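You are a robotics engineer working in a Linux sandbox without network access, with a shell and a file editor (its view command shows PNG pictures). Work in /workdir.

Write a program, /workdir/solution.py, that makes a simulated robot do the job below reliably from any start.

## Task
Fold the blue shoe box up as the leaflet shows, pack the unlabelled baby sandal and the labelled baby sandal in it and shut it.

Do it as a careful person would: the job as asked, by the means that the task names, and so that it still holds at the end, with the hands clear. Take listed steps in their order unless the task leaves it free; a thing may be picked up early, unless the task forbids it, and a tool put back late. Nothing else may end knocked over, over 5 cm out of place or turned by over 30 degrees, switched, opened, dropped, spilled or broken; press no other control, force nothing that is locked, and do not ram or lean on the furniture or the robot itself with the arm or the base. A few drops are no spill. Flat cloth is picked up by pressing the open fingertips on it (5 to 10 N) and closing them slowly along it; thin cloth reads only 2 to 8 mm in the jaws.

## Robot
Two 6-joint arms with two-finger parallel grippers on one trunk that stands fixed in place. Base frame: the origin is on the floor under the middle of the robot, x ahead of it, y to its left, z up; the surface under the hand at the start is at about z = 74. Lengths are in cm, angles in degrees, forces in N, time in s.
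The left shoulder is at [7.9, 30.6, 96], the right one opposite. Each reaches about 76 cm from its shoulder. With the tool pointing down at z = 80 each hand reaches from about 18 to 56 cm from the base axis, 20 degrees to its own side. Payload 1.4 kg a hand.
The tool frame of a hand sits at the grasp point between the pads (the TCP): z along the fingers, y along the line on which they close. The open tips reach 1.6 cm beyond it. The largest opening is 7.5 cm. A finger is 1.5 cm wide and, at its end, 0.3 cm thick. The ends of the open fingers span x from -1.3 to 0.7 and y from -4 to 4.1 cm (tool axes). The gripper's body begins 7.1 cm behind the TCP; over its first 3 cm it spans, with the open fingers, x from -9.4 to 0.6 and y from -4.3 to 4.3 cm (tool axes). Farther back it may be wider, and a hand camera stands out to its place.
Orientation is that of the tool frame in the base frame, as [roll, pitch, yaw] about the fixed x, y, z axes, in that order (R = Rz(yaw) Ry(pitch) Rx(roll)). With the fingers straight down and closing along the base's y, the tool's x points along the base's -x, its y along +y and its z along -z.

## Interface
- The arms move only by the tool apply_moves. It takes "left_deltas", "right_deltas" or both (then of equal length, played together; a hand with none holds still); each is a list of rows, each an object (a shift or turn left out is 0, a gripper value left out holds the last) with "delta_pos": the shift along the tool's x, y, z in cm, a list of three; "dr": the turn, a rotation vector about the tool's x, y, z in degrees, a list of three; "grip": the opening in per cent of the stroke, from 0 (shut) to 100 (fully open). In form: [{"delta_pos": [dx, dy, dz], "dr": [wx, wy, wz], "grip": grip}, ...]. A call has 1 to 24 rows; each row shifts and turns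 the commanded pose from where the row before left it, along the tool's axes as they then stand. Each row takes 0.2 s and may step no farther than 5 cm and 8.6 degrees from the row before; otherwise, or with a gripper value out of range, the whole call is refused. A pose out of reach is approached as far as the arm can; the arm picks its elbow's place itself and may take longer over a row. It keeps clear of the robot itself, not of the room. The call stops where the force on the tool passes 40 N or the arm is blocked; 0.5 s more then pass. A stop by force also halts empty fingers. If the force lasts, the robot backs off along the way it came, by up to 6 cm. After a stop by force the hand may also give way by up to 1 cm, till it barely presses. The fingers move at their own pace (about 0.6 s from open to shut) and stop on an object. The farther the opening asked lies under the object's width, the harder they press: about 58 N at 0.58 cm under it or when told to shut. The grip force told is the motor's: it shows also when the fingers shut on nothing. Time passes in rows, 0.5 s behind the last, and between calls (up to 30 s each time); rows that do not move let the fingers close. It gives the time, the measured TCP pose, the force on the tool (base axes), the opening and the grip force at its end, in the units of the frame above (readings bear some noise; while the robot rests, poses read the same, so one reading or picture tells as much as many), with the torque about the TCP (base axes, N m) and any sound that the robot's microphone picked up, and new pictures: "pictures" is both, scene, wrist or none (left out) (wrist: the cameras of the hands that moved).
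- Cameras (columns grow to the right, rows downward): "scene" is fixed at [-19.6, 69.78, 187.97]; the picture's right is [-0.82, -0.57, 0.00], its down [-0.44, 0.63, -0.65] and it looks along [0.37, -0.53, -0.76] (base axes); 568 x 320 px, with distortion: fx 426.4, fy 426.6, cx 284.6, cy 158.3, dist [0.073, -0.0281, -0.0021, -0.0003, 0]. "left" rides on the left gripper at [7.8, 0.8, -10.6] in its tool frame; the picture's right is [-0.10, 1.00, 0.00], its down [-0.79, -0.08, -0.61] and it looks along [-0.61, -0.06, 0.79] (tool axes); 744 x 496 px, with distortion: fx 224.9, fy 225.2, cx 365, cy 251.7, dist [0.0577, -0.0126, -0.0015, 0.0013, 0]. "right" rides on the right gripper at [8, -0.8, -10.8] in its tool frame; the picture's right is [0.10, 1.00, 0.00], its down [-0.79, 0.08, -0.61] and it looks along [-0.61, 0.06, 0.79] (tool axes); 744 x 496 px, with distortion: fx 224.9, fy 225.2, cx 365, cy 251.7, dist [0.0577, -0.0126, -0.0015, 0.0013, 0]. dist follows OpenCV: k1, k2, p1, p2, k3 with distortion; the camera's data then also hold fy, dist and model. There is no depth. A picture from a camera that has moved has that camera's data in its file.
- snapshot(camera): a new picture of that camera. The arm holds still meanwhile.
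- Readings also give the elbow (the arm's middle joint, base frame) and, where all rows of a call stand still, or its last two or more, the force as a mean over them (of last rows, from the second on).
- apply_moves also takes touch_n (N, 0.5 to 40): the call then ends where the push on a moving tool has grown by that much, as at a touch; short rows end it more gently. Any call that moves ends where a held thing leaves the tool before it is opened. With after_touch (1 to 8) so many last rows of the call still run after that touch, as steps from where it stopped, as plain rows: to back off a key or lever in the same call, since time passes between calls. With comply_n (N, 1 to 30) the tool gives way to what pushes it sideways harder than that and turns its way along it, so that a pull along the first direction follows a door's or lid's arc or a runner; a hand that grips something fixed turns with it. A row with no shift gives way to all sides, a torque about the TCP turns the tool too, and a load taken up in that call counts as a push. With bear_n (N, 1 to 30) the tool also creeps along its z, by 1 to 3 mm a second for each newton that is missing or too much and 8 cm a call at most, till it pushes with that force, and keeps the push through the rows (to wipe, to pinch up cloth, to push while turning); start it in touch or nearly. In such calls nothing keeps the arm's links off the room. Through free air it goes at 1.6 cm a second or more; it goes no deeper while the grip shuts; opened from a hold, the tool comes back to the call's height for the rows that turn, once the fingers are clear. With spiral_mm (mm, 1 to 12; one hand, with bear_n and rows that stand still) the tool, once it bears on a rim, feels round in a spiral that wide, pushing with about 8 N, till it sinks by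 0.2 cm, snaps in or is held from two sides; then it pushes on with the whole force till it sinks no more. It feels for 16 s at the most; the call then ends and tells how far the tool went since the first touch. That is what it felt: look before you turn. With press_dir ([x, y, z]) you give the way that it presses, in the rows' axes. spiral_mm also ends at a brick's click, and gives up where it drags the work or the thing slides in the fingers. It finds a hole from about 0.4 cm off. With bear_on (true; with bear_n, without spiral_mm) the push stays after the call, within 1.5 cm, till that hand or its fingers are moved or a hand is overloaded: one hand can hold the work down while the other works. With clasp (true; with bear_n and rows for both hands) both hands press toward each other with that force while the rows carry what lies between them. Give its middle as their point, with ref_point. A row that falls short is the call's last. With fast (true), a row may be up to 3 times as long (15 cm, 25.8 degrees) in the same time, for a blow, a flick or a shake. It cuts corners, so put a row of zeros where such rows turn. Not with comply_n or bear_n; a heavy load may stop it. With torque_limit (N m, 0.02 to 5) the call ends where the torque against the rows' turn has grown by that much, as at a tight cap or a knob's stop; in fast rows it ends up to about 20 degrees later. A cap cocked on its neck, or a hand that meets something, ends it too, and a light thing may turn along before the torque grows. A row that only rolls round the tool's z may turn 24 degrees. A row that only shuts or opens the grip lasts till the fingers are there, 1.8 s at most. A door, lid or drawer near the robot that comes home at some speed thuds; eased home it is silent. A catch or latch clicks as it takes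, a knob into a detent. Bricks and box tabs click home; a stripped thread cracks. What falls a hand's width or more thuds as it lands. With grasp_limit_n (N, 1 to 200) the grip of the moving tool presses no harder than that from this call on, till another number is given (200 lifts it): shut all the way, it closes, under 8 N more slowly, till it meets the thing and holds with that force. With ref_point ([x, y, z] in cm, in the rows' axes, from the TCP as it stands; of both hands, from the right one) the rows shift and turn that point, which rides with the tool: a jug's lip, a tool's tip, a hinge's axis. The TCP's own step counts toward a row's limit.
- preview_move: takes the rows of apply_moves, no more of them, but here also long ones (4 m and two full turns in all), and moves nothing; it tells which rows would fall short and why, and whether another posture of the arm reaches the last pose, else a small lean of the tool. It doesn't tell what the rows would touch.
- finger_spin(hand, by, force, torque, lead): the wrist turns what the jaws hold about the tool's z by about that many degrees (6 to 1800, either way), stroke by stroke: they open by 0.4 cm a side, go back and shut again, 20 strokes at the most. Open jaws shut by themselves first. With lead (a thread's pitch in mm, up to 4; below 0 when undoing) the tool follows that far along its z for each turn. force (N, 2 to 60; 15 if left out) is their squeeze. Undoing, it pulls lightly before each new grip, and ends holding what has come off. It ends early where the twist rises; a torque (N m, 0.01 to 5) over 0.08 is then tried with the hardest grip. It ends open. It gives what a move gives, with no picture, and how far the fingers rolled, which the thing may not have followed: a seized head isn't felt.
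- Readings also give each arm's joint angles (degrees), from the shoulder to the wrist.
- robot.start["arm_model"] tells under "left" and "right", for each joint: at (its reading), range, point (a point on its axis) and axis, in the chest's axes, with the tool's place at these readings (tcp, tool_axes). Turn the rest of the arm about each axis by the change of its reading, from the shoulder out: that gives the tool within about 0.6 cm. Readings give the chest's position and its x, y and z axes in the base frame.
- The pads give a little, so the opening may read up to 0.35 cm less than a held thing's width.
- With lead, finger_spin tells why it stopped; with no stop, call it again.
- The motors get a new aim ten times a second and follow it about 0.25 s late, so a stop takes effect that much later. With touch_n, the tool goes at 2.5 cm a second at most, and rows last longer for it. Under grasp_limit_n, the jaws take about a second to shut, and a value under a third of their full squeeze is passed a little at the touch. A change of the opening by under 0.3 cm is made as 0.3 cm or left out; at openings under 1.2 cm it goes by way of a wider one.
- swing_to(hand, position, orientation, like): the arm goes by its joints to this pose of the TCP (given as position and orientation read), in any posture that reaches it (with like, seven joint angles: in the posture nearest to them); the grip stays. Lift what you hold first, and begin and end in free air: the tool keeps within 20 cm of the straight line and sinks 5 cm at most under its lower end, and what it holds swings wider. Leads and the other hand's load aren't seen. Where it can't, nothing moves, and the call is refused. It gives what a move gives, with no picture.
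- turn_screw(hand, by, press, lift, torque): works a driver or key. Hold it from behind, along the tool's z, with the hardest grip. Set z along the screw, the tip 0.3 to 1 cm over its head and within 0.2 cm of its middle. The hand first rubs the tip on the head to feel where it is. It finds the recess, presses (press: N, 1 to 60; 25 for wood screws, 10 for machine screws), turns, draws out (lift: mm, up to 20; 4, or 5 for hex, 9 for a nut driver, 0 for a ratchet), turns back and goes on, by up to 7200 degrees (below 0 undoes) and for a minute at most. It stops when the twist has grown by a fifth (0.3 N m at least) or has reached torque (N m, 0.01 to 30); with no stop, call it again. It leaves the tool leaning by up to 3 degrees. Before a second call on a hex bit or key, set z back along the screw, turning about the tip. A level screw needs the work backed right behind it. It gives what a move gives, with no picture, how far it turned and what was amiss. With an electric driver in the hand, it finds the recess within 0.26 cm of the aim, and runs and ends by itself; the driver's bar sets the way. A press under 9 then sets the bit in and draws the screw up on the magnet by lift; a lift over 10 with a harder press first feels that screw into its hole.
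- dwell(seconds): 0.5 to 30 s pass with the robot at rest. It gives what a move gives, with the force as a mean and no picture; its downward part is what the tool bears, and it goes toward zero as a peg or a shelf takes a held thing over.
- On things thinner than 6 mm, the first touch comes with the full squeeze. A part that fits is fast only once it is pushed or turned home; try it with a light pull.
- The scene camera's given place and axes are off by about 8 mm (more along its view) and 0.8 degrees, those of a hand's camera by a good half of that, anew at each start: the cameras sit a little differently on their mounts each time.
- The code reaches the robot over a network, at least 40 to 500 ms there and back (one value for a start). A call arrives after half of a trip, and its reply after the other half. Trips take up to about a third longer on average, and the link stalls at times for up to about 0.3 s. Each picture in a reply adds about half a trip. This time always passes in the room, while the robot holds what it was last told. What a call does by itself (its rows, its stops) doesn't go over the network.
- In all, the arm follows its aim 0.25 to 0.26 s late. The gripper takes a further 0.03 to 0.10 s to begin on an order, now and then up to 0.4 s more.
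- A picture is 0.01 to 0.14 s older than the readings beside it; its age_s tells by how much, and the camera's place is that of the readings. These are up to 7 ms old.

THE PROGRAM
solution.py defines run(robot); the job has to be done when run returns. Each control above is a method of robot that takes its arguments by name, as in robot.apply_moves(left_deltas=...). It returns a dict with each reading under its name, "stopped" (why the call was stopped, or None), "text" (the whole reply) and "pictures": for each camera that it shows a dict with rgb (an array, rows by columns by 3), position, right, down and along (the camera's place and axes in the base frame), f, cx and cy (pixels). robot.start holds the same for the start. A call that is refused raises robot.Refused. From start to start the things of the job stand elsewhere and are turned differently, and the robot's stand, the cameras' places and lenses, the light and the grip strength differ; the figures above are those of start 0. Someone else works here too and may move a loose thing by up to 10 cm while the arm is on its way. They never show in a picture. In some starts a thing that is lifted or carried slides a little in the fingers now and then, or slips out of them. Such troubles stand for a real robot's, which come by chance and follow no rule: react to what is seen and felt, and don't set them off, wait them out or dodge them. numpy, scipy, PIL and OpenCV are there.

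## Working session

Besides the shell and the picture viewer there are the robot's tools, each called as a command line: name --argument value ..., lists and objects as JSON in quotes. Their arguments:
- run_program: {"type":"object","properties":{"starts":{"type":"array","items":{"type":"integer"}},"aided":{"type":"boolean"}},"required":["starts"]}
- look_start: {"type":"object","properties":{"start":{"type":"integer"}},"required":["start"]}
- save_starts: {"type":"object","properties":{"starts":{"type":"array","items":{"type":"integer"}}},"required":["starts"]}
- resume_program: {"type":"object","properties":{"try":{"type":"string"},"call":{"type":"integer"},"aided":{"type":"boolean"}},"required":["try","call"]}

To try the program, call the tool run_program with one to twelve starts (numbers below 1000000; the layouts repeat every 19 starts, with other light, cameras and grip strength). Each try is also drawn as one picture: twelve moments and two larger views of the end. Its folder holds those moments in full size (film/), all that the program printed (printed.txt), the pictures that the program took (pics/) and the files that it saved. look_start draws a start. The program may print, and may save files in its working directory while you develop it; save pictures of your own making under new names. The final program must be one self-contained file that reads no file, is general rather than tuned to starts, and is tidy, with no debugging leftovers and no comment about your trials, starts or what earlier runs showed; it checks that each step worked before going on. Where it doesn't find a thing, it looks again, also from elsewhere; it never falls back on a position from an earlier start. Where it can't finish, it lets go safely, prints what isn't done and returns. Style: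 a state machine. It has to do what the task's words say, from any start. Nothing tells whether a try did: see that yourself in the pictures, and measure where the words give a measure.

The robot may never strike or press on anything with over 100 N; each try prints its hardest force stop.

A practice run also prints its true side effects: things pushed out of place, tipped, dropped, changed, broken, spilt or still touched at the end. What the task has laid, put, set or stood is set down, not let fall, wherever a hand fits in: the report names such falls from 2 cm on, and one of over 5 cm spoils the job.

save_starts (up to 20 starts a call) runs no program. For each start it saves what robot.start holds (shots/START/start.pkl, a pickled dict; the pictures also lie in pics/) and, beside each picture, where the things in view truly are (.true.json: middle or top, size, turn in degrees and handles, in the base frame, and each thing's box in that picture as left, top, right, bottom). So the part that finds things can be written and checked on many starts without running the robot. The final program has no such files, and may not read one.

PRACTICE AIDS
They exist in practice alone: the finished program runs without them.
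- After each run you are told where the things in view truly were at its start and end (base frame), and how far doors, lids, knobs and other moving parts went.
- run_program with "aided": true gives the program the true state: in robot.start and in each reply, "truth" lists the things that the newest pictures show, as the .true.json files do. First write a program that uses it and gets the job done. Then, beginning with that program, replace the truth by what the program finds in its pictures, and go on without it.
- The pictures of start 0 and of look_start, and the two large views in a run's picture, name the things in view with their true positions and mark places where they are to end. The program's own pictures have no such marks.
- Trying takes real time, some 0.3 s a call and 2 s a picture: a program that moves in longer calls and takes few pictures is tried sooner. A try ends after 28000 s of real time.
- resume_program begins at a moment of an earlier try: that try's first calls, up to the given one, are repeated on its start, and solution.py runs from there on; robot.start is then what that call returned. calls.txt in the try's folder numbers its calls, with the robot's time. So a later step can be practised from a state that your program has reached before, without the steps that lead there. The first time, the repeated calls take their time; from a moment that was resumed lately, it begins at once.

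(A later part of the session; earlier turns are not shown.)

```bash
            seen = see_sandals(self.view(hand), self.level(0))
            require(seen, 'a sandal is not where it was')
            before, sandal = sandal, min(seen, key=lambda s: np.linalg.norm(s.p - sandal.p))
            self.note('sandal %s %.0f a%.0f' % (sandal.p.round(1), sandal.heading, sandal.area), hand, sandals=True)
            if (np.linalg.norm(sandal.p - before.p) < 2
                    and abs(wrap(sandal.heading - before.heading, 180)) < 20):
                break
        p, R = self.above(hand, sandal, GRIP_HEIGHT)
        p = p + UP * max(4 * abs(R[2, 1]) - 1, 0)
        arms.travel(hand, *backed(hand, p, R, 8)[0])
        arms.follow(hand, backed(hand, p, R, 6, 4.5, 3, 1.5, 0.5, 0), rest=2)
        self.note('around', hand, sandals=True)
        require(arms.at(hand)[2] < p[2] + 1.8, 'the fingers landed on a sandal')
        arms.jaws(hand, 0, grasp_limit_n=25)
        self.taken = hand, p, R
        arms.follow(hand, [(p + z * UP, within_reach(hand, p + z * UP, R)) for z in (1, 3, 6, 9)])
        self.note('lifted', hand, sandals=True)
        require(arms.width[hand] > 2, 'the jaws missed a sandal')

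    def set_down(self, hand, p, R):
        """Lowers the sandal till it rests, and lets go."""
        arms = self.arms
        stops = [(p + z * UP, within_reach(hand, p + z * UP, R)) for z in (8, 6, 4, 2.5, 1.2, 0.4, 0)]
        arms.follow(hand, stops + [(p, R, -2 * UP)], rest=2)
        self.note('down', hand, sandals=True)
        if arms.at(hand)[2] > p[2] + 3.2:
            arms.follow(hand, stops[::-1])
            raise Trouble('a sandal meets something on its way down')
        arms.jaws(hand, 6.4, grasp_limit_n=200)
        self.taken = None
        arms.follow(hand, backed(hand, p, R, 1, 3, 6, 9, 11), rest=2)

    def in_the_way(self, sandal, margin=0):
        """Whether a sandal lies where the blank will slide or the hands will fold."""
        start = self.box.place
        path = np.vstack([card_rims(start + (WORK_PLACE - start) * part) for part in (0, 0.3, 0.7)])
        work = np.vstack([card_rims(WORK_PLACE), card_rims(WORK_PLACE - (0, 8, 0))[:, :2][
            abs(card_rims(WORK_PLACE)[:, 0] - WORK_PLACE[0]) < 8.5]])
        return gap(sandal.spine(), path) < 3 + margin or gap(sandal.spine(), work) < 6.5 + margin

    def free_spot(self, hand, views):
        """A place for a sandal on bare table, out of the way and within easy reach."""
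        footprint, best = np.mgrid[-8:9:2, -6:7:2, 0:1].reshape(3, -1).T, vec(40, 30 * SIDE[hand])
        spots = [Sandal(vec(x, y * SIDE[hand], self.level(0)), heading, 0)
                 for x in range(36, 65, 2) for y in range(26, 60, 2) for heading in (0, 90)]
        spots.sort(key=lambda spot: np.linalg.norm(spot.p[:2] - best) + spot.heading / 20)
        bare = [cv2.dilate((view.table | view.green).astype(np.uint8), np.ones((9, 9)))
                for view in views]
        for spot in spots:
            points = spot.p + footprint @ rot_z(spot.heading).T
            seen = np.max([view.at(mask, points[None]) for view, mask in zip(views, bare)], 0)
            if seen.mean() > 0.97 and not self.in_the_way(spot, 1):
                return spot
        raise Trouble('there is no room to lay a sandal aside')

    def lay_aside(self, hand):
        """Moves the sandal on this side out of the way, if it is in it."""
        for _ in range(4):
            views, sandals = self.scout(hand)
            self.note('scouted %s' % [(s.p.round(1), round(s.heading)) for s in sandals], hand, sandals=True)
            if not sandals or not self.in_the_way(sandals[0]):
                self.go_home(hand)
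                return
            spot = self.free_spot(hand, views)
            self.lift(hand, sandals[0])
            self.arms.line(hand, *self.above(hand, spot, CARRY))
            self.set_down(hand, *self.above(hand, spot, GRIP_HEIGHT))
        raise Trouble('a sandal stays in the way')

    def contents(self):
        """Looks into the box: which slots are filled, and a sandal in it that lies amiss."""
        self.hover('right', 0, 0, 15, 90)
        view = self.look('right')
        green = cv2.morphologyEx(view.green.astype(np.uint8), cv2.MORPH_CLOSE, np.ones((9, 9)))
        shares = [view.at(green, np.array([[self.box.at(x, y + dy, 3.5) for x in range(-4, 5)
                                            for dy in (0, np.sign(y))]])).mean() for y in SLOTS]
        inside = [sandal for sandal in see_sandals(view, self.level(0))
                  if max(abs(self.box.local(sandal.p))) < 9]
        amiss = [sandal for sandal in inside if sandal.area < 105
                 and (abs(self.box.local(sandal.p)[1]) < 1.6
                      or abs(wrap(sandal.heading - self.box.yaw, 180)) > 25)]
        self.note('contents %s %s' % (np.round(shares, 2).tolist(), [(self.box.local(s.p).round(1), round(s.heading - self.box.yaw), round(s.area)) for s in inside]), 'right', sandals=True)
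        return [share > 0.55 for share in shares], amiss

    def stow(self, hand, sandal, slot):
        """Carries a sandal past the raised lid and sets it down in the box."""
        arms, box = self.arms, self.box
        self.lift(hand, sandal)
        if hand == 'left':
            for y in (33, 3):
                arms.line(hand, *upright(hand, vec(35, y, self.level(CARRY)), -90))
        arms.line(hand, *upright(hand, box.at(0, slot, CARRY), box.yaw), rest=2)
        self.look(hand)
        require(arms.width[hand] > 2, 'a sandal slipped out of the jaws')
        self.set_down(hand, *upright(hand, box.at(0, slot, GRIP_HEIGHT + CARD), box.yaw))
        self.go_home(hand)


# ---------------------------------------------------------------- the state machine

class State(Enum):
    """Each state is worked by the method of Job that bears its name."""
    SEARCH = 'finding the blank'
    CALIBRATE = 'calibrating the arms'
    LAY_OUT = 'laying the blank out'
    NEAR_SIDE = 'folding the near side up'
    FAR_SIDE = 'folding the far side up'
    EARS = 'turning the ears in'
    FRONT = 'folding and locking the front wall'
    BACK = 'folding the back wall up'
    WINGS = 'folding the wings of the lid'
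    FLAP = 'folding the flap of the lid'
    PACK = 'packing the sandals'
    SHUT = 'shutting the lid'
    DONE = 'done'


class Job(Handling):
    """The states; each checks its result and gives the state that follows."""

    def search(self):
        for hand in SIDE:
            self.arms.swing(hand, HOME[hand], DOWN)
        self.locate(range(-180, 180, 6))
        if abs(self.box.yaw) > 90:
            x, y, yaw = self.box.place
            self.arms.mirror()
            self.calibration = Calibration(self.arms)
            self.box.put((x, -y, wrap(180 - yaw)))
        return State.CALIBRATE

    def calibrate(self):
        self.survey()
        return State.LAY_OUT

    def lay_out(self):
        for hand in SIDE:
            self.lay_aside(hand)
        self.overview()
        self.go_home('right')
        self.place_blank((0.8, 1.3, 2.2))
        self.survey()
        return State.NEAR_SIDE

    def break_crease(self, name):
        """Bends a side's crease so far that the side stays ajar."""
        hold, lift, base_hold, stroke = STANCES[name]
        if name == 'far side':
            self.hold(hold)
            upright_side = self.box.angles[lift.panel]
            self.swing_by(lift, [{name: a, lift.panel: upright_side - a * 0.66}
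                                 for a in sweep(0, 46, 4)], flat=name)
        elif self.table_under(-12.5, -19):
            self.hold(hold)
            self.look_at(lift)
            require(self.pry(lift, 7), 'the blank slid off the finger')
        else:
            self.hold(base_hold)
            self.look_at(stroke)
            self.scoop(stroke)
        self.box.angles[name] = 10
        self.release()

    def fold_side(self, name):
        hold, stroke = STANCES[name][2:]
        self.place_blank()
        if self.box.angles[name] < 4:
            self.break_crease(name)
            self.save('ajar_' + name.split()[0])
        self.hold(hold)
        for _ in range(4):
            self.look_at(stroke, {name: range(0, 121, 15)})
            angle = self.box.angles[name]
            if angle > 80:
                self.box.angles.update({ear: -8 for ear in PANELS if PANELS[ear].parent == name})
                self.release()
                return
            require(angle >= 4, 'the %s lies flat again' % name)
            self.crease(stroke, max(angle, 9))
        raise Trouble('the %s does not stay up' % name)

    def near_side(self):
        self.fold_side('near side')
        return State.FAR_SIDE

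    def far_side(self):
        self.fold_side('far side')
        return State.EARS

    def ears(self):
        self.place_blank()
        self.hold(EAR_HOLD, 14)
        angles = self.box.angles
        for _ in range(3):
            for pinch in EARS:
                name, side = pinch.panel, PANELS[pinch.panel].parent
                if self.box.angles[name] < 68:
                    turns = sweep(max(self.box.angles[name], 15), 147, 6)
                    leans = np.interp(turns, (15, 50), (88 + pinch.way % 90, 88))
                    self.swing_by(pinch, [{name: a, side: b} for a, b in zip(turns, leans)],
                                  back=abs(turns - 90).argmin())
            self.overview({pinch.panel: (-10, 15, 40, 65, 85, 105) for pinch in EARS})
            if all(self.box.angles[pinch.panel] >= 68 for pinch in EARS):
                self.release()
                return State.FRONT
        raise Trouble('an ear does not stay in')

    def front(self):
        self.place_blank()
        self.hold(FRONT_HOLD)
        self.look_at(FRONT_PRY)
        require(self.pry(FRONT_PRY, 5.5), 'the inner wall slid off the finger')
        self.box.angles['wall top'] = 11
        self.look_at(FRONT_PRY._replace(heading=0, tilt=0))
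        self.save('ajar_front')
        self.roll_front()
        self.save('rolled')
        clicks = 0
        for _ in range(3):
            clicks += self.lock_front()
            if clicks >= 2:
                break
        self.withdraw('right')
        require(clicks >= 2, 'the tabs of the inner wall did not click')
        self.box.angles.update({name: 90 for name in HINGES if 'front' in name or 'side' in name
                                or name in ('wall top', 'inner wall')})
        self.release()
        return State.BACK

    def back(self):
        """Tips the tray so that the flap can be taken, and swings the back wall up by it."""
        arms, box = self.arms, self.box
        self.turn_tray(39.5, -12.5, -6, 20)
        poses = [self.grasp(FLAP, {'base': 0, 'back wall': a, 'lid': a / 12, 'flap': -a / 12})
                 for a in sweep(24, 90, 6)]
        arms.travel('left', *backed('left', *poses[0], 8)[0], height=self.level(14), grip=7.5)
        arms.follow('left', backed('left', *poses[0], 6, 4, 2, 0, -1), rest=1)
        self.turn_tray(39.5, -12.5, -6)
        self.pinch(FLAP, poses[0])
        arms.follow('left', poses)
        box.angles['back wall'] = 25
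        arms.wait(10)
        self.note('back up', 'left')
        arms.follow('left', poses[1:][::-1])
        self.withdraw('left')
        self.look_at_lid({'back wall': range(2, 60, 6)})
        require(box.angles['back wall'] > 15, 'the back wall lies flat again')
        return State.WINGS

    def wings(self):
        for _ in range(3):
            self.arms.travel('left', BEHIND_LID, DOWN)
            self.turn_tray(41.5, -17, 22, 20)
            for pinch in WINGS:
                if self.box.angles[pinch.panel] < 78:
                    turns = sweep(max(self.box.angles[pinch.panel], 0), 147, 6)
                    self.swing_by(pinch, [{pinch.panel: a} for a in turns],
                                  back=abs(turns - 87).argmin(), clear=10)
                    self.arms.travel('left', BEHIND_LID, DOWN)
            self.turn_tray(39.5, -12.5, -20)
            self.look_at_lid({pinch.panel: range(0, 106, 15) for pinch in WINGS})
            if all(self.box.angles[pinch.panel] >= 78 for pinch in WINGS):
                return State.FLAP
        raise Trouble('a wing does not stay up')

    def flap(self):
        self.turn_tray(39.5, -12.5, -20)
        start = max(self.box.angles['flap'], 0)
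        states = [{'flap': start, 'back wall': a} for a in sweep(self.box.angles['back wall'], 50, 6)]
        states += [{'flap': a, 'back wall': 50 - a / 7} for a in sweep(start, 120, 6)]
        self.arms.travel('left', BEHIND_LID, DOWN)
        self.swing_by(FLAP, states, back=-9, seconds=3)
        self.box.angles['back wall'] = states[0]['back wall']
        self.look_at_lid({'flap': range(0, 106, 15)})
        require(self.box.angles['flap'] > 50, 'the flap does not stay folded')
        self.go_home('left')
        self.turn_tray(*PACK_PLACE)
        self.leave_front()
        return State.PACK

    def pack(self):
        hands = sorted(SIDE, key=self.arms.real)
        for _ in range(6):
            filled, amiss = self.contents()
            if all(filled) and not amiss:
                return State.SHUT
            if amiss:
                self.stow('right', amiss[0], SLOTS[0])
                continue
            self.go_home('right')
            for hand in hands[::-1] if any(filled) else hands:
                sandals = self.scout(hand)[1]
                if sandals:
                    self.stow(hand, sandals[0], SLOTS[filled.index(False)])
                    break
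                self.go_home(hand)
            else:
                raise Trouble('a sandal is nowhere to be seen')
        raise Trouble('the sandals do not lie in the box')

    def shut(self):
        arms, box = self.arms, self.box
        self.look_at_lid({'back wall': range(14, 91, 6)})
        self.go_home('left')
        self.hover('right', 0, -10, 14, 90, 10, grip=4)
        self.look('right')
        fence, heel = box.axes @ facing(90, 45), TIP + vec(-0.7, 0, 0)
        arms.follow('right', [(box.at(0, y, z), fence) for y, z in ((-13, 11), (-11.5, 4), (-9.3, 3.5))],
                    heel)
        self.lower_lid()
        self.tuck_flap(fence, heel)
        self.press_lid(4)
        box.angles.update({name: 90 for name in HINGES if name != 'base'})
        self.go_home('left')
        self.hover('right', -6, -8, 17, 50, 10)
        self.look('right', {'lid': range(30, 91, 10)})
        self.go_home('right')
        require(box.angles['lid'] > 86, 'the lid does not stay shut')
        return State.DONE

    def let_go(self):
        """Sets down what is carried and takes the hands clear, the one that holds the box last."""
        holder = self.held[0] if self.held else 'right'
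        failures = Trouble, self.arms.robot.Refused
        if self.taken and self.arms.width[self.taken[0]] > 2:
            hand, p, R = self.taken
            with suppress(*failures):
                self.arms.travel(hand, *backed(hand, p, R, 9)[0], height=self.clearance())
                self.set_down(hand, p, R)
        for hand in (OTHER[holder], holder):
            with suppress(*failures):
                if hand == 'right' and self.tray is not None:
                    self.turn_tray(*self.tray[:3])
            with suppress(*failures):
                self.withdraw(hand)
            with suppress(*failures):
                self.go_home(hand)
        self.held = self.tray = self.taken = None
        self.box.angles['base'] = 0


def run(robot):
    job, state, failures, lost = Job(robot), State.SEARCH, Counter(), False
    while state is not State.DONE:
        try:
            if lost and state is not State.SEARCH:
                job.locate(range(-72, 73, 6))
            state, lost = getattr(job, state.name.lower())(), False
        except (Trouble, robot.Refused) as trouble:
            print('%s: %s' % (state.value, trouble))
            job.let_go()
            failures[state], lost = failures[state] + 1, True
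            if failures[state] > 6:
                left = list(State)[list(State).index(state):-1]
                print('Not done: ' + ', '.join(step.value for step in left))
                return
    print('The sandals are packed and the box is shut.')
E
python3 - <<'E'
s=open('/workdir/s/h_job.py').read()
s=s.replace("        angles = self.box.angles\n        for _ in range(3):","        for _ in range(3):")
open('/workdir/s/h_job.py','w').write(s)
E
```

```text
(no output)
```

```bash
cd /workdir && ls && wc -l s/*.py && cat s/a_math.py s/b_arms.py
```

```text
cal.pkl
dev.py
dry.py
fm.py
h2.py
h3.py
hopt.py
kc.pkl
kc.py
kc2.py
kc3.py
kc4.py
kc5.py
kin_fit.py
lg.sh
m1.py
m2.py
m3.py
mk.py
mont.py
p1.py
p2.py
p3.py
p4.py
p5.py
pics
runs
s
s_058
sd1.py
shots
solution.py
spheres.pkl
src
start0
t.py
t2.py
t3.py
t4.py
t5.py
t6.py
t7.py
t8.py
tr.py
v
vz.py
  164 s/a_math.py
  161 s/b_arms.py
  176 s/c_model.py
  250 s/d_fit.py
   54 s/e_sandal.py
  234 s/f_hands.py
  332 s/g_fold.py
  403 s/h_job.py
   95 s/z_dev.py
 1869 total
"""Folds the blue shoe box up, packs the two baby sandals in it and shuts it.

Lengths are in cm, angles in degrees, forces in N. The box frame lies in the middle of
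the base, with y toward the lid and x toward the side that is farther from the robot.
"""
from collections import Counter
from contextlib import suppress
from enum import Enum
from typing import NamedTuple

import cv2
import numpy as np
from scipy.optimize import least_squares
from scipy.spatial.transform import Rotation


class Trouble(Exception):
    """A step did not work."""


def require(condition, complaint):
    if not condition:
        raise Trouble(complaint)


# ---------------------------------------------------------------- vectors and turns

def vec(*parts):
    return np.array(parts, float)


def unit(v):
    return np.asarray(v, float) / np.linalg.norm(v)


def cos_sin(angle):
    return np.cos(np.radians(angle)), np.sin(np.radians(angle))


def rot_x(angle):
    c, s = cos_sin(angle)
    return np.array([[1, 0, 0], [0, c, -s], [0, s, c]])


def rot_y(angle):
    c, s = cos_sin(angle)
    return np.array([[c, 0, s], [0, 1, 0], [-s, 0, c]])


def rot_z(angle):
    c, s = cos_sin(angle)
    return np.array([[c, -s, 0], [s, c, 0], [0, 0, 1]])


def from_rotvec(turn):
    return cv2.Rodrigues(np.radians(turn))[0]


def to_rotvec(R):
    return np.degrees(Rotation.from_matrix(R).as_rotvec())


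def bearing(v):
    return np.degrees(np.arctan2(v[1], v[0]))


def wrap(angle, period=360):
    return (angle + period / 2) % period - period / 2


def sweep(first, last, step):
    """Evenly spaced values from first to last, at most one step apart."""
    return np.linspace(first, last, int(abs(last - first) / step) + 2)


UP = vec(0, 0, 1)
DOWN = np.diag([-1.0, 1.0, -1.0])


def facing(heading, tilt=0, lean=0):
    """Tool pointing down with its body toward the heading and its camera opposite.

    A tilt takes the fingertips toward the heading, a lean to the left of it.
    """
    return rot_z(heading) @ rot_y(-tilt) @ rot_x(lean) @ DOWN


# ---------------------------------------------------------------- arm kinematics

SIDE = {'left': 1, 'right': -1}
OTHER = {'left': 'right', 'right': 'left'}
UPPER_ARM, FOREARM, WRIST_LINK = 26.4, vec(24.5, 0, 6), 7.4
FOREARM_RISE = np.degrees(np.arctan2(FOREARM[2], FOREARM[0]))
WRIST_TO_TCP = vec(4.4, 0, 16.63)
JOINT_MIN = vec(-148, -88, FOREARM_RISE + 12, -88, -88, -118)
JOINT_MAX = vec(148, 118, 175, 88, 88, 118)
JOINT_STIFFNESS = vec(80, 80, 80, 10, 10, 10)  # N m per radian
TIP = vec(0, 0, 1.6)


def shoulder(hand):
    return vec(6, 30 * SIDE[hand], 96)


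def forward(hand, q):
    """TCP position and tool axes at the joint angles q."""
    R = rot_z(q[0])
    p = shoulder(hand) + 2 * R[:, 0]
    R = R @ rot_y(q[1])
    p = p + UPPER_ARM * R[:, 2]
    R = R @ rot_y(q[2] - 90)
    p = p + R @ FOREARM
    R = R @ rot_y(q[3] - 90)
    p = p - WRIST_LINK * R[:, 2]
    R = R @ rot_x(q[4]) @ rot_z(q[5]) @ DOWN
    return p + R @ WRIST_TO_TCP, R


def inverse(hand, p, R):
    """Joint angles for a TCP pose; a pose out of reach gives a straight elbow."""
    wrist = p - R @ WRIST_TO_TCP - shoulder(hand)
    swing = bearing(wrist)
    M = rot_z(-swing) @ R @ DOWN
    pitch = bearing((M[2, 2], M[0, 2]))
    c, s = cos_sin(pitch)
    out, up = np.hypot(*wrist[:2]) - 2 + WRIST_LINK * s, wrist[2] + WRIST_LINK * c
    fore = np.linalg.norm(FOREARM)
    cosine = (out ** 2 + up ** 2 - UPPER_ARM ** 2 - fore ** 2) / (2 * UPPER_ARM * fore)
    bend = np.degrees(np.arccos(np.clip(cosine, -1, 1)))
    c, s = cos_sin(bend)
    lift = bearing((up, out)) - bearing((UPPER_ARM + fore * c, fore * s))
    elbow = bend + FOREARM_RISE
    return vec(swing, lift, elbow, pitch + 180 - lift - elbow,
               np.degrees(np.arcsin(np.clip(-M[1, 2], -1, 1))), bearing((M[1, 1], M[1, 0])))


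def joint_margin(q):
    return min((q - JOINT_MIN).min(), (JOINT_MAX - q).min())


def joint_give(hand, q, point, force):
    """How far the soft joints yield when this tool point exerts the force."""
    def place(angles):
        p, R = forward(hand, angles)
        return (p + R @ point) / 100
    jacobian = np.array([place(q + 1e-3 * e) - place(q) for e in np.eye(6)]) / np.radians(1e-3)
    return np.degrees(jacobian @ force / JOINT_STIFFNESS)


def within_reach(hand, p, R, point=TIP, margin=8):
    """The tool axes, tilted away from the shoulder as far as the arm needs to get there."""
    axis = unit(np.cross(p - shoulder(hand), UP))
    for tilt in range(0, 50, 2):
        tilted = from_rotvec(axis * tilt) @ R
        q = inverse(hand, p - tilted @ point, tilted)
        if q[2] > JOINT_MIN[2] + margin and q[3] < JOINT_MAX[3] - margin:
            break
    return tilted


def outward(hand, p):
    """The heading that needs no roll of the wrist at p."""
    return bearing(p - shoulder(hand))


# ---------------------------------------------------------------- moving the arms

FLIP = np.diag([1.0, -1.0, 1.0])


def read_pose(reply, hand):
    turn = Rotation.from_euler('xyz', reply[hand + '_orientation'], degrees=True)
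    return vec(*reply[hand + '_position']), turn.as_matrix()


def euler(R):
    return Rotation.from_matrix(R).as_euler('xyz', degrees=True).tolist()


def blend(a, b, part):
    """The pose that lies this part of the way from a to b."""
    return a[0] + (b[0] - a[0]) * part, a[1] @ from_rotvec(to_rotvec(a[1].T @ b[1]) * part)


def rows_between(a, b, step=4.8, turn=8.4):
    return int(max(np.linalg.norm(b[0] - a[0]) / step,
                   np.linalg.norm(to_rotvec(a[1].T @ b[1])) / turn)) + 1


class Arms:
    """Moves the hands in true poses, which differ from the readings by joint offsets.

    With `mirrored` set, left and right change places in all that goes in or out.
    """

    def __init__(self, robot):
        self.robot, self.mirrored = robot, False
        self.offset = {hand: np.zeros(6) for hand in SIDE}
        self.take(robot.start)
        self.sent = dict(self.read)

    def mirror(self):
        self.mirrored = True
        self.take(self.reply)
        self.sent = {hand: self.reflect(self.sent[OTHER[hand]]) for hand in SIDE}

    def real(self, hand):
        return OTHER[hand] if self.mirrored else hand

    def reflect(self, pose):
        return (FLIP @ pose[0], FLIP @ pose[1] @ FLIP) if self.mirrored else pose

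    def take(self, reply):
        self.reply = reply
        self.read = {h: self.reflect(read_pose(reply, self.real(h))) for h in SIDE}
        self.width = {h: reply[self.real(h) + '_width'] for h in SIDE}

    def joints(self, hand):
        return inverse(hand, *self.read[hand])

    def true_pose(self, hand, pose):
        return forward(hand, inverse(hand, *pose) + self.offset[hand])

    def at(self, hand, point=TIP):
        p, R = self.true_pose(hand, self.read[hand])
        return p + R @ point

    def axes(self, hand):
        return self.true_pose(hand, self.read[hand])[1]

    def order(self, hand, point, p, R, force=None):
        """The pose to ask for so that the tool point rests at p and exerts the force."""
        q = inverse(hand, p - R @ point, R)
        if force is not None:
            q = q + joint_give(hand, q, point, force)
        q = q - self.offset[hand]
        require(joint_margin(q) >= 0, 'the %s hand cannot reach its goal' % self.real(hand))
        return forward(hand, q)

    def swing(self, hand, p, R):
        pose = self.order(hand, TIP, p, R)
        p, R = self.reflect(pose)
        self.take(self.robot.swing_to(hand=self.real(hand), position=p.tolist(),
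                                      orientation=euler(R)))
        self.sent[hand] = pose

    def play(self, paths, grip=None, rest=0, **options):
        """Sends the hands through equally long lists of poses.

        grip is an opening in cm, or a list with one for each pose.
        """
        poses = {hand: [self.sent[hand]] for hand in paths}
        openings, grips = {}, iter([] if grip is None else np.ravel(grip))
        for goals in zip(*paths.values()):
            legs = {hand: (poses[hand][-1], goal) for hand, goal in zip(paths, goals)}
            count = max(rows_between(*leg) for leg in legs.values())
            openings[min(map(len, poses.values())) - 1] = next(grips, None)
            for hand, leg in legs.items():
                poses[hand] += [blend(*leg, (i + 1) / count) for i in range(count)]
        rows = {}
        for hand, chain in poses.items():
            chain = [self.reflect(pose) for pose in chain + chain[-1:] * rest]
            steps = [{'delta_pos': (a[1].T @ (b[0] - a[0])).tolist(),
                      'dr': to_rotvec(a[1].T @ b[1]).tolist()} for a, b in zip(chain, chain[1:])]
            for i, opening in openings.items():
                if opening is not None:
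                    steps[i]['grip'] = min(opening / 7.5, 1) * 100
            rows[self.real(hand) + '_deltas'] = steps
        for i in range(0, len(steps), 24):
            self.take(self.robot.apply_moves(**{k: v[i:i + 24] for k, v in rows.items()},
                                             **options))
            if self.reply['stopped'] or any('reach' in key for key in self.reply):
                self.sent.update({hand: self.read[hand] for hand in paths})
                raise Trouble('a move ended early: %s' % (self.reply['stopped'] or 'out of reach'))
        self.sent.update({hand: chain[-1] for hand, chain in poses.items()})

    def follow(self, hand, stops, point=TIP, **options):
        """Takes a tool point through stops of (place, axes) or (place, axes, force)."""
        self.play({hand: [self.order(hand, point, *stop) for stop in stops]}, **options)

    def line(self, hand, p, R, point=TIP, force=None, step=3.0, **options):
        start, goal = self.sent[hand], self.order(hand, point, p, R, force)
        count = rows_between(start, goal, step, 7)
        self.play({hand: [blend(start, goal, (i + 1) / count) for i in range(count)]},
                         **options)

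    def travel(self, hand, p, R, point=TIP, height=0, **options):
        """Goes to p by the joints, with the fingertips at least this high on the way."""
        start, goal = self.sent[hand], self.order(hand, point, p, R)
        marks = [inverse(hand, *start)]
        for pose in (start, goal):
            tip = pose[0] + pose[1] @ TIP
            if tip[2] < height:
                tip[2] = height
                lifted = within_reach(hand, tip, pose[1], margin=2)
                marks.append(inverse(hand, tip - lifted @ TIP, lifted))
        marks.append(inverse(hand, *goal))
        path = []
        for a, b in zip(marks, marks[1:]):
            count = max(rows_between(forward(hand, a), forward(hand, b), 4.3, 7.5),
                        int(abs(b - a).max() / 8) + 1)
            path += [forward(hand, a + (b - a) * (i + 1) / count) for i in range(count)]
        self.play({hand: path}, **options)

    def jaws(self, hand, opening, **options):
        self.play({hand: [self.sent[hand]]}, grip=opening, rest=2, **options)

    def heard(self, sound):
        return self.reply.get('heard', '').count(sound)

    def wait(self, seconds):
        self.take(self.robot.dwell(seconds=seconds))

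    def picture(self, name):
        """A new picture of a hand's camera or of the scene, with its camera."""
        real = self.real(name) if name in SIDE else name
        shot = self.robot.snapshot(camera=real)['pictures'][real]
        return self.seen(shot)

    def seen(self, shot):
        camera = Camera.of(shot)
        if self.mirrored:
            return np.ascontiguousarray(shot['rgb'][:, ::-1]), camera.mirrored()
        return shot['rgb'], camera
```

```bash
cd /workdir && cat s/c_model.py s/d_fit.py
```

```text
# ---------------------------------------------------------------- cameras

class Camera:
    def __init__(self, p, R, lens, size):
        self.p, self.R, self.lens, self.size = p, R, lens, size

    @classmethod
    def of(cls, shot):
        lens = vec(shot['f'], shot['fy'], shot['cx'], shot['cy'], *shot['dist'])
        R = np.column_stack([shot['right'], shot['down'], shot['along']])
        return cls(vec(*shot['position']), R, lens, shot['rgb'].shape[1::-1])

    def mirrored(self):
        lens = self.lens.copy()
        lens[2], lens[7] = self.size[0] - 1 - lens[2], -lens[7]
        return Camera(FLIP @ self.p, FLIP @ self.R * vec(-1, 1, 1), lens, self.size)

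    def moved(self, change):
        return Camera(self.p + change[:3], from_rotvec(change[3:6]) @ self.R, self.lens, self.size)

    def on(self, p, R):
        """This camera, carried by a frame with the pose p, R."""
        return Camera(p + R @ self.p, R @ self.R, self.lens, self.size)

    def within(self, p, R):
        """This camera, expressed in a frame with the pose p, R."""
        return self.on(-R.T @ p, R.T)

    def project(self, points):
        fx, fy, cx, cy, k1, k2, p1, p2, k3 = self.lens
        local = (points - self.p) @ self.R
        x, y = np.moveaxis(local[..., :2] / np.maximum(local[..., 2:], 1e-3), -1, 0)
        r2 = np.minimum(x * x + y * y, 4.5)
        gain = 1 + r2 * (k1 + r2 * (k2 + r2 * k3))
        return np.stack([(x * gain + 2 * p1 * x * y + p2 * (r2 + 2 * x * x)) * fx + cx,
                         (y * gain + 2 * p2 * x * y + p1 * (r2 + 2 * y * y)) * fy + cy], -1)

    def rays(self, pixels):
        fx, fy, cx, cy = self.lens[:4]
        matrix = np.array([[fx, 0, cx], [0, fy, cy], [0, 0, 1]])
        flat = cv2.undistortPointsIter(np.asarray(pixels, float).reshape(-1, 1, 2), matrix,
                                       self.lens[4:], None, None, (3, 30, 1e-7)).reshape(-1, 2)
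        return np.column_stack([flat, np.ones(len(flat))]) @ self.R.T


# ---------------------------------------------------------------- the box

CARD = 0.17


def both_halves(*corners):
    return list(corners) + [(-x, y) for x, y in corners[::-1]]


def make_panels():
    """Name: (parent, outward direction, corners) on the flat blank; the hinge is at corner 0.

    The base's hinge is the edge on which the tray tips forward.
    """
    panels = {
        'base': (None, (0, 1), both_halves((8.62, -9.05), (8.62, 9.06))),
        'front wall': ('base', (0, -1), both_halves((8.6, -9.05), (8.6, -15.7))),
        'wall top': ('front wall', (0, -1), both_halves((8.35, -15.7), (8.35, -16.3))),
        'inner wall': ('wall top', (0, -1), both_halves((8.35, -16.3), (8.0, -22.8))),
        'back wall': ('base', (0, 1), both_halves((8.6, 9.06), (8.6, 15.72))),
        'lid': ('back wall', (0, 1), both_halves((8.23, 15.72), (8.23, 32.98))),
        'flap': ('lid', (0, 1), both_halves((7.9, 32.98), (6.7, 38.9)))}
    side = [(8.62, -8.73), (15.3, -8.73), (15.3, 8.73), (8.62, 8.73)]
    ear = [(8.9, 8.76), (15.2, 8.76), (15.2, 12.95), (14.35, 14.76), (8.9, 14.76)]
    wing = [(8.23, 16.15), (9.4, 16.45), (10.6, 17.3), (11.8, 18.6), (13.0, 20.4), (14.2, 22.7),
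            (14.2, 30.2), (8.23, 32.6)]
    for name, sx in (('near', -1), ('far', 1)):
        panels[name + ' side'] = ('base', (sx, 0), [(sx * x, y) for x, y in side])
        panels[name + ' wing'] = ('lid', (sx, 0), [(sx * x, y) for x, y in wing])
        for end, sy in (('front', -1), ('back', 1)):
            panels['%s %s ear' % (name, end)] = (name + ' side', (0, sy),
                                                 [(sx * x, sy * y) for x, y in ear])
    return panels


class Panel:
    def __init__(self, parent, out, corners):
        self.parent = parent
        self.corners = np.column_stack([corners, np.zeros(len(corners))])
        self.hinge = self.corners[0]
        self.axis = np.cross(vec(*out, 0), UP)
        sides = np.roll(self.corners, -1, 0) - self.corners
        lengths = np.linalg.norm(sides, axis=1)
        normals = np.cross(sides / lengths[:, None], UP)
        self.normals = normals * np.sign(normals[0] @ (self.hinge - self.corners.mean(0)))
        self.limits = (self.normals * self.corners).sum(1)
        marks = [(corner + side * part, normal)
                 for corner, side, normal, length in zip(self.corners, sides, self.normals, lengths)
                 if length > 1.1 for part in sweep(0.4, length - 0.4, 0.6) / length]
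        self.rim, self.rim_normals = map(np.array, zip(*marks))
        spots = np.mgrid[-15:16:2, -22:39:2, 0:1].reshape(3, -1).T
        self.spots = spots[self.covers(spots)]

    def covers(self, points):
        return (points @ self.normals.T <= self.limits).all(1)

    def distances(self, frame, origin, rays):
        """How many ray lengths from the origin each ray meets this panel, if at all."""
        p, R = frame
        origin, rays = R.T @ (origin - p), rays @ R
        far = -origin[2] / (rays[:, 2] + 1e-12)
        return np.where(self.covers(origin + rays * far[:, None]) & (far > 0), far, np.inf)


PANELS = {name: Panel(*spec) for name, spec in make_panels().items()}
HINGES = list(PANELS)
ON_TABLE = UP * CARD / 2, np.eye(3)


def cut_rim(name):
    """Which points of a panel's rim lie on a cut edge, not on a crease."""
    panel = PANELS[name]
    joined = [other for key, other in PANELS.items() if key == panel.parent or other.parent == name]
    return ~np.any([other.covers(panel.rim + 0.1 * panel.rim_normals) for other in joined], 0)


CUT_RIMS = {name: cut_rim(name) for name in PANELS}


def panel_frames(angles):
    """The pose of each panel in the box frame."""
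    frames = {}
    for name, panel in PANELS.items():
        p, R = frames.get(panel.parent, ON_TABLE)
        turn = from_rotvec(panel.axis * angles[name])
        frames[name] = p + R @ (panel.hinge - turn @ panel.hinge), R @ turn
    return frames


def carries(hinge, name):
    return name is not None and (name == hinge or carries(hinge, PANELS[name].parent))


def card_spots(angles):
    """Points spread over all the card, in the box frame."""
    return np.vstack([p + PANELS[name].spots @ R.T for name, (p, R) in panel_frames(angles).items()])


class Box:
    """Where the box stands and how far each hinge is folded."""

    def __init__(self, x, y, yaw, table):
        self.origin, self.yaw = vec(x, y, table), yaw
        self.angles = dict.fromkeys(HINGES, 0.0)

    @property
    def axes(self):
        return rot_z(self.yaw)

    def at(self, *place):
        return self.origin + self.axes @ np.ravel(place)

    @property
    def place(self):
        return np.r_[self.origin[:2], self.yaw]

    def put(self, place):
        *self.origin[:2], self.yaw = place

    def local(self, points):
        return (points - self.origin) @ self.axes

    def top(self):
        return card_spots(self.angles)[:, 2].max()

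    def on_panel(self, name, x, y, angles=None, flat=None):
        """Where a point of the blank is, and the axes of its panel, while one panel lies flat."""
        frames = panel_frames({**self.angles, **(angles or {})})
        (p, R), (p0, R0) = frames[name], frames.get(flat, ON_TABLE)
        return self.at(R0.T @ (p + R @ vec(x, y, 0) - p0) + UP * CARD / 2), self.axes @ R0.T @ R

# ---------------------------------------------------------------- seeing the box

class View:
    """A picture with its camera and what its colours show."""

    def __init__(self, rgb, camera):
        self.rgb, self.camera = rgb, camera
        red, green, blue = np.moveaxis(rgb.astype(np.float32), 2, 0)
        self.plain = blue - red
        self.ratio = self.plain / (blue + red + 12)
        self.green = (green > 1.04 * red + 2) & (green > 1.3 * blue + 3)
        self.lime = self.green & (green > 1.8 * blue + 8)
        self.table = (self.ratio < -0.1) & (red > 30) & ~self.green
        self.filled = cv2.morphologyEx(cv2.GaussianBlur(self.ratio, (0, 0), 0.8), cv2.MORPH_CLOSE,
                                       cv2.getStructuringElement(cv2.MORPH_ELLIPSE, (9, 9)))
        self.stripes = cv2.GaussianBlur((self.filled - self.ratio) * (self.filled > 0.2), (0, 0), 1.3)
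        card = (self.filled > 0.25) & ((green < 0.78 * blue + 3) | (self.ratio < 0.25))
        self.votes = np.select([card, self.green, self.table, red > 90], np.float32([1, 0, -1, -0.4]))

    def at(self, image, points):
        """The image's values where it shows these points, 0 where it does not."""
        values = sample(image.astype(np.float32), self.camera.project(points))
        return np.nan_to_num(values) * ((points - self.camera.p) @ self.camera.R[:, 2] > 3)


def sample(image, pixels):
    pixels = pixels.astype(np.float32)
    return cv2.remap(image, pixels[..., 0], pixels[..., 1], cv2.INTER_LINEAR,
                     borderMode=cv2.BORDER_CONSTANT, borderValue=np.nan)


def nearest_card(frames, origin, rays):
    return np.min([PANELS[name].distances(frame, origin, rays)
                   for name, frame in frames.items()], 0)


def rim_points(camera, name, frame):
    """A panel's rim, the way across it in the picture and whether a raised cut face shows."""
    (p, R), panel = frame, PANELS[name]
    points, outs = p + panel.rim @ R.T, panel.rim_normals @ R.T
    rays = points - camera.p
    across = np.cross(rays, np.cross(outs, R[:, 2]))
    across *= (np.sign((across * outs).sum(1)) / (np.linalg.norm(across, axis=1) + 1e-9))[:, None]
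    faces = (rays * outs).sum(1) < -0.3 * np.linalg.norm(rays, axis=1)
    return points, across, faces & CUT_RIMS[name] & (points[:, 2] > 1), np.full(len(rays), name)


def image_normals(camera, points, across):
    along = camera.project(points + 0.01 * np.cross(across, points - camera.p) / 20)
    pixels = camera.project(points)
    normals = (along - pixels)[:, ::-1] * vec(1, -1)
    normals /= np.linalg.norm(normals, axis=1, keepdims=True) + 1e-12
    sense = np.sign(((camera.project(points + 0.01 * across) - pixels) * normals).sum(1))
    return pixels, normals * sense[:, None]


def visible_edges(camera, frames):
    """Points on the outline, and on cut edges before other card: which are which, and whose."""
    rims = [rim_points(camera, name, frame) for name, frame in frames.items()]
    points, across, cut, owners = (np.concatenate(part) for part in zip(*rims))
    rays = points - camera.p
    beside = rays + across * 0.02 * np.linalg.norm(rays, axis=1, keepdims=True)
    outline = np.isinf(nearest_card(frames, camera.p, beside))
    cut &= nearest_card(frames, camera.p, rays) > 0.97
    keep = (outline | cut) & (rays @ camera.R[:, 2] > 3)
    points = points + across * (outline * CARD / 2)[:, None]
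    return points[keep], across[keep], outline[keep], owners[keep]


def find_edges(view, pixels, normals, outline, reach):
    """How far along each normal the blue ends or a cut edge crosses it, and whether it does."""
    steps, gap = np.arange(-reach - 4, reach + 4.01, 0.5), 6
    scan = pixels[:, None] + steps[:, None] * normals[:, None]
    plain, filled, stripes = (sample(level, scan) for level in (view.plain, view.filled, view.stripes))
    inner, outer = slice(0, -2 * gap), slice(2 * gap, None)
    drop = plain[:, gap - 2:-gap - 2] - plain[:, gap + 2:2 - gap]
    drop *= (filled[:, inner] > 0.25) & (filled[:, outer] < -0.02) & (plain[:, outer] < -8)
    strength = np.nan_to_num(np.where(outline[:, None], drop, 80 * stripes[:, gap:-gap]))
    strength *= np.exp(-0.5 * (steps[gap:-gap] / (0.8 * reach)) ** 2)
    best, rows = strength.argmax(1), np.arange(len(drop))
    window = plain[rows[:, None], best[:, None] + np.arange(2 * gap + 1)]
    share = np.clip((window - window[:, -1:]) / (window[:, :1] - window[:, -1:] + 1e-6), 0, 1)
    offsets = steps[best] + 0.5 * np.where(outline, share.sum(1) - 0.5, gap)
    return offsets, (strength[rows, best] > 8) & np.isfinite(offsets)


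NEAR_REACHES, FAR_REACHES = (20, 14, 8, 5, 3, 3), (40, 30, 20, 14, 8, 5, 3, 3)


def score_of(fit):
    return fit.score


class Fit:
    """Camera pose and hinge angles that lay the box's edges on a picture.

    The camera is in the box frame; `spread` is the covariance of its shift and turn, and
    `slack` tells how far each hinge may be from its given angle.
    """

    def __init__(self, view, camera, angles, spread, slack, reaches):
        prior = np.diag([0] * 6 + [slack.get(name, 0.3) ** -2 for name in HINGES])
        prior[:6, :6] = np.linalg.inv(spread)
        self.change, self.score, self.good = np.zeros(len(prior)), -np.inf, False
        for reach in (*reaches, None):
            self.camera = camera.moved(self.change)
            self.angles = {name: angles[name] + more for name, more in zip(HINGES, self.change[6:])}
            if reach:
                self.refine(view, prior, reach)

    def refine(self, view, prior, reach):
        camera, frames = self.camera, panel_frames(self.angles)
        points, across, outline, owners = visible_edges(camera, frames)
        if not len(points):
            return
        pixels, normals = image_normals(camera, points, across)
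        offsets, found = find_edges(view, pixels, normals, outline, reach)
        inside, outside = sample(view.votes, pixels + normals * vec(-4, 4)[:, None, None])
        wrong = (~found & np.where(outline, (inside < -0.3) | (outside > 0.5),
                                   inside * outside > 0.5)).sum()
        self.score, self.good = -np.inf, found.sum() > max(40, 2 * wrong)
        self.count, self.wrong = found.sum(), wrong  # dev
        if found.sum() < 10:
            return
        points, pixels, normals = points[found], pixels[found], normals[found]
        offsets, owners = offsets[found], owners[found]
        slope = np.column_stack([((camera.project(points + 1e-3 * e) - pixels) * normals).sum(1)
                                 for e in np.eye(3)]) / 1e-3
        columns = [-slope, -np.radians(np.cross(points - camera.p, slope))]
        for name in HINGES:
            (p, R), panel = frames[name], PANELS[name]
            motion = np.radians(np.cross(R @ panel.axis, points - p - R @ panel.hinge))
            columns.append((motion * slope).sum(1)
                           * np.isin(owners, [n for n in PANELS if carries(name, n)]))
        jacobian, scale, step = np.column_stack(columns), max(reach / 5, 0.6), 0 * self.change
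        for _ in range(4):
            misses = jacobian @ step - offsets
            weights = 1 / (scale ** 2 + misses ** 2)
            self.sureness = jacobian.T @ (jacobian * weights[:, None]) + prior
            step = step - np.linalg.solve(self.sureness, jacobian.T @ (weights * misses)
                                          + prior @ (self.change + step))
        self.change = self.change + step
        squares = np.minimum((jacobian @ step - offsets) ** 2, 4)
        self.error = np.sqrt(squares.mean())  # dev
        self.score = (1 - squares / 4).sum() - wrong - self.change @ prior @ self.change / 2


def best_places(views, angles, table, xs, ys, yaws):
    """For each yaw, the votes for the best of these places of the box, and that place."""
    spots, results = card_spots(angles), []
    origins = np.stack(np.meshgrid(xs, ys, [table]), -1).reshape(-1, 1, 3)
    for yaw in yaws:
        points = origins + spots @ rot_z(yaw).T
        votes = sum(view.at(view.votes, points) for view in views).mean(1)
        results.append((votes.max(), (*origins[votes.argmax(), 0, :2], yaw)))
    return sorted(results, reverse=True)


# ---------------------------------------------------------------- calibrating the arms

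OPEN_TIPS = np.array([[0.7, 3.9, 1.45], [0.7, -3.9, 1.45]])


def find_fingertip(bright, guess):
    """The pixel of a dark fingertip's point near the guess, or None."""
    x0, y0 = int(guess[0]) - 24, int(guess[1]) - 24
    patch = cv2.GaussianBlur(bright[y0:y0 + 48, x0:x0 + 48].astype(np.float32), (0, 0), 0.6)
    patch = cv2.resize(patch, None, fx=4, fy=4, interpolation=cv2.INTER_CUBIC)
    dark = np.percentile(patch[-24:], 12)
    behind = cv2.dilate(cv2.medianBlur(np.clip(patch, 0, 255).astype(np.uint8), 9),
                        np.ones((25, 25)))
    mask = patch < dark + np.maximum(0.5 * (behind - dark), 14)
    count, labels, stats, _ = cv2.connectedComponentsWithStats(mask.astype(np.uint8))
    rising = [k for k in range(1, count) if stats[k, 1] + stats[k, 3] == 192 and stats[k, 4] > 500]
    if not rising:
        return None
    finger = max(rising, key=lambda k: stats[k, 4])
    top = stats[finger, 1]
    columns = np.nonzero(labels[top + 4:top + 24] == finger)[1]
    if not (8 < top < 160 and 200 < len(columns) < 900):
        return None
    return vec(x0 + (columns.mean() + 0.5) / 4 - 0.5, y0 + top / 4 - 0.5)


class Calibration:
    """Finds joint offsets, camera mounts and the table's height from views of the flat blank."""

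    LIKELY = vec(1.2, 3, 3, 3.5, 2, 3.5, 0.45, 0.45, 0.45, 0.45, 0.45, 0.45)
    VIEW_NOISE = np.diag(vec(0.15, 0.15, 0.12, 0.25, 0.25, 0.17) ** 2)

    def __init__(self, arms):
        self.errors = {hand: np.zeros(12) for hand in SIDE}
        self.mounts, self.brightest, self.views, self.places, self.table = {}, {}, [], [], 74.0
        for hand in SIDE:
            rgb, camera = arms.seen(arms.robot.start['pictures'][arms.real(hand)])
            start = arms.reflect(read_pose(arms.robot.start, arms.real(hand)))
            self.mounts[hand], self.brightest[hand] = camera.within(*start), rgb.max(2)

    def camera(self, hand, joints, errors=None):
        errors = self.errors[hand] if errors is None else errors
        return self.mounts[hand].moved(errors[6:]).on(*forward(hand, joints + errors[:6]))

    def add_view(self, hand, joints, rgb):
        """Takes in a view of the blank at its latest place, made with open jaws."""
        x, y, yaw = self.places[-1]
        camera = self.camera(hand, joints).within(vec(x, y, self.table), rot_z(yaw))
        view, flat = View(rgb, camera), dict.fromkeys(HINGES, 0)
        spread = np.diag(vec(3, 3, 3, 8, 8, 8) ** 2)
        fit = max((Fit(view, camera.moved(vec(dx, dy, 0, 0, 0, 0)), flat, spread, {}, FAR_REACHES)
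                   for dx, dy in ((0, 0), (2, 2), (2, -2), (-2, 2), (-2, -2))), key=score_of)
        self.brightest[hand] = np.maximum(self.brightest[hand], rgb.max(2))
        if fit.good and fit.score > 60:
            spread = 4 * np.linalg.inv(fit.sureness)[:6, :6] + self.VIEW_NOISE
            self.views.append((hand, joints, len(self.places) - 1, fit.camera,
                               np.linalg.inv(np.linalg.cholesky(spread))))
        return fit  # dev

    def solve(self):
        """Tells whether the latest views agree; those that do not are dropped."""
        tips = {hand: [find_fingertip(self.brightest[hand], pixel)
                       for pixel in self.mounts[hand].project(OPEN_TIPS)] for hand in SIDE}

        def unpack(values):
            return dict(zip(SIDE, values[:24].reshape(2, 12))), values[24], values[25:].reshape(-1, 3)

        def misses(values):
            errors, table, places = unpack(values)
            parts = [[(table - 74) / 0.3], ((places - self.places) / vec(10, 10, 30)).ravel()]
            for hand in SIDE:
                expected = self.mounts[hand].moved(errors[hand][6:]).project(OPEN_TIPS)
                parts += [errors[hand] / self.LIKELY]
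                parts += [(a - b) / 0.4 for a, b in zip(expected, tips[hand]) if b is not None]
            for hand, joints, index, seen, weight in self.views:
                x, y, yaw = places[index]
                camera = self.camera(hand, joints, errors[hand]).within(vec(x, y, table), rot_z(yaw))
                parts.append(weight @ np.r_[camera.p - seen.p, to_rotvec(camera.R @ seen.R.T)])
            return np.concatenate(parts)

        guess = np.r_[self.errors['left'], self.errors['right'], self.table, np.ravel(self.places)]
        best = least_squares(misses, guess, loss='soft_l1', f_scale=2, max_nfev=15)
        latest = [view[0] for view in self.views if view[2] == len(self.places) - 1]
        self.residuals = np.linalg.norm(best.fun[len(best.fun) - 6 * len(self.views):].reshape(-1, 6), axis=1)  # dev
        if min(map(latest.count, SIDE)) < 2 or abs(best.fun[-6 * len(latest):]).mean() > 1.5:
            del self.views[len(self.views) - len(latest):]
            return False
        self.errors, self.table, places = unpack(best.x)
        self.places = list(places)
        return True
```

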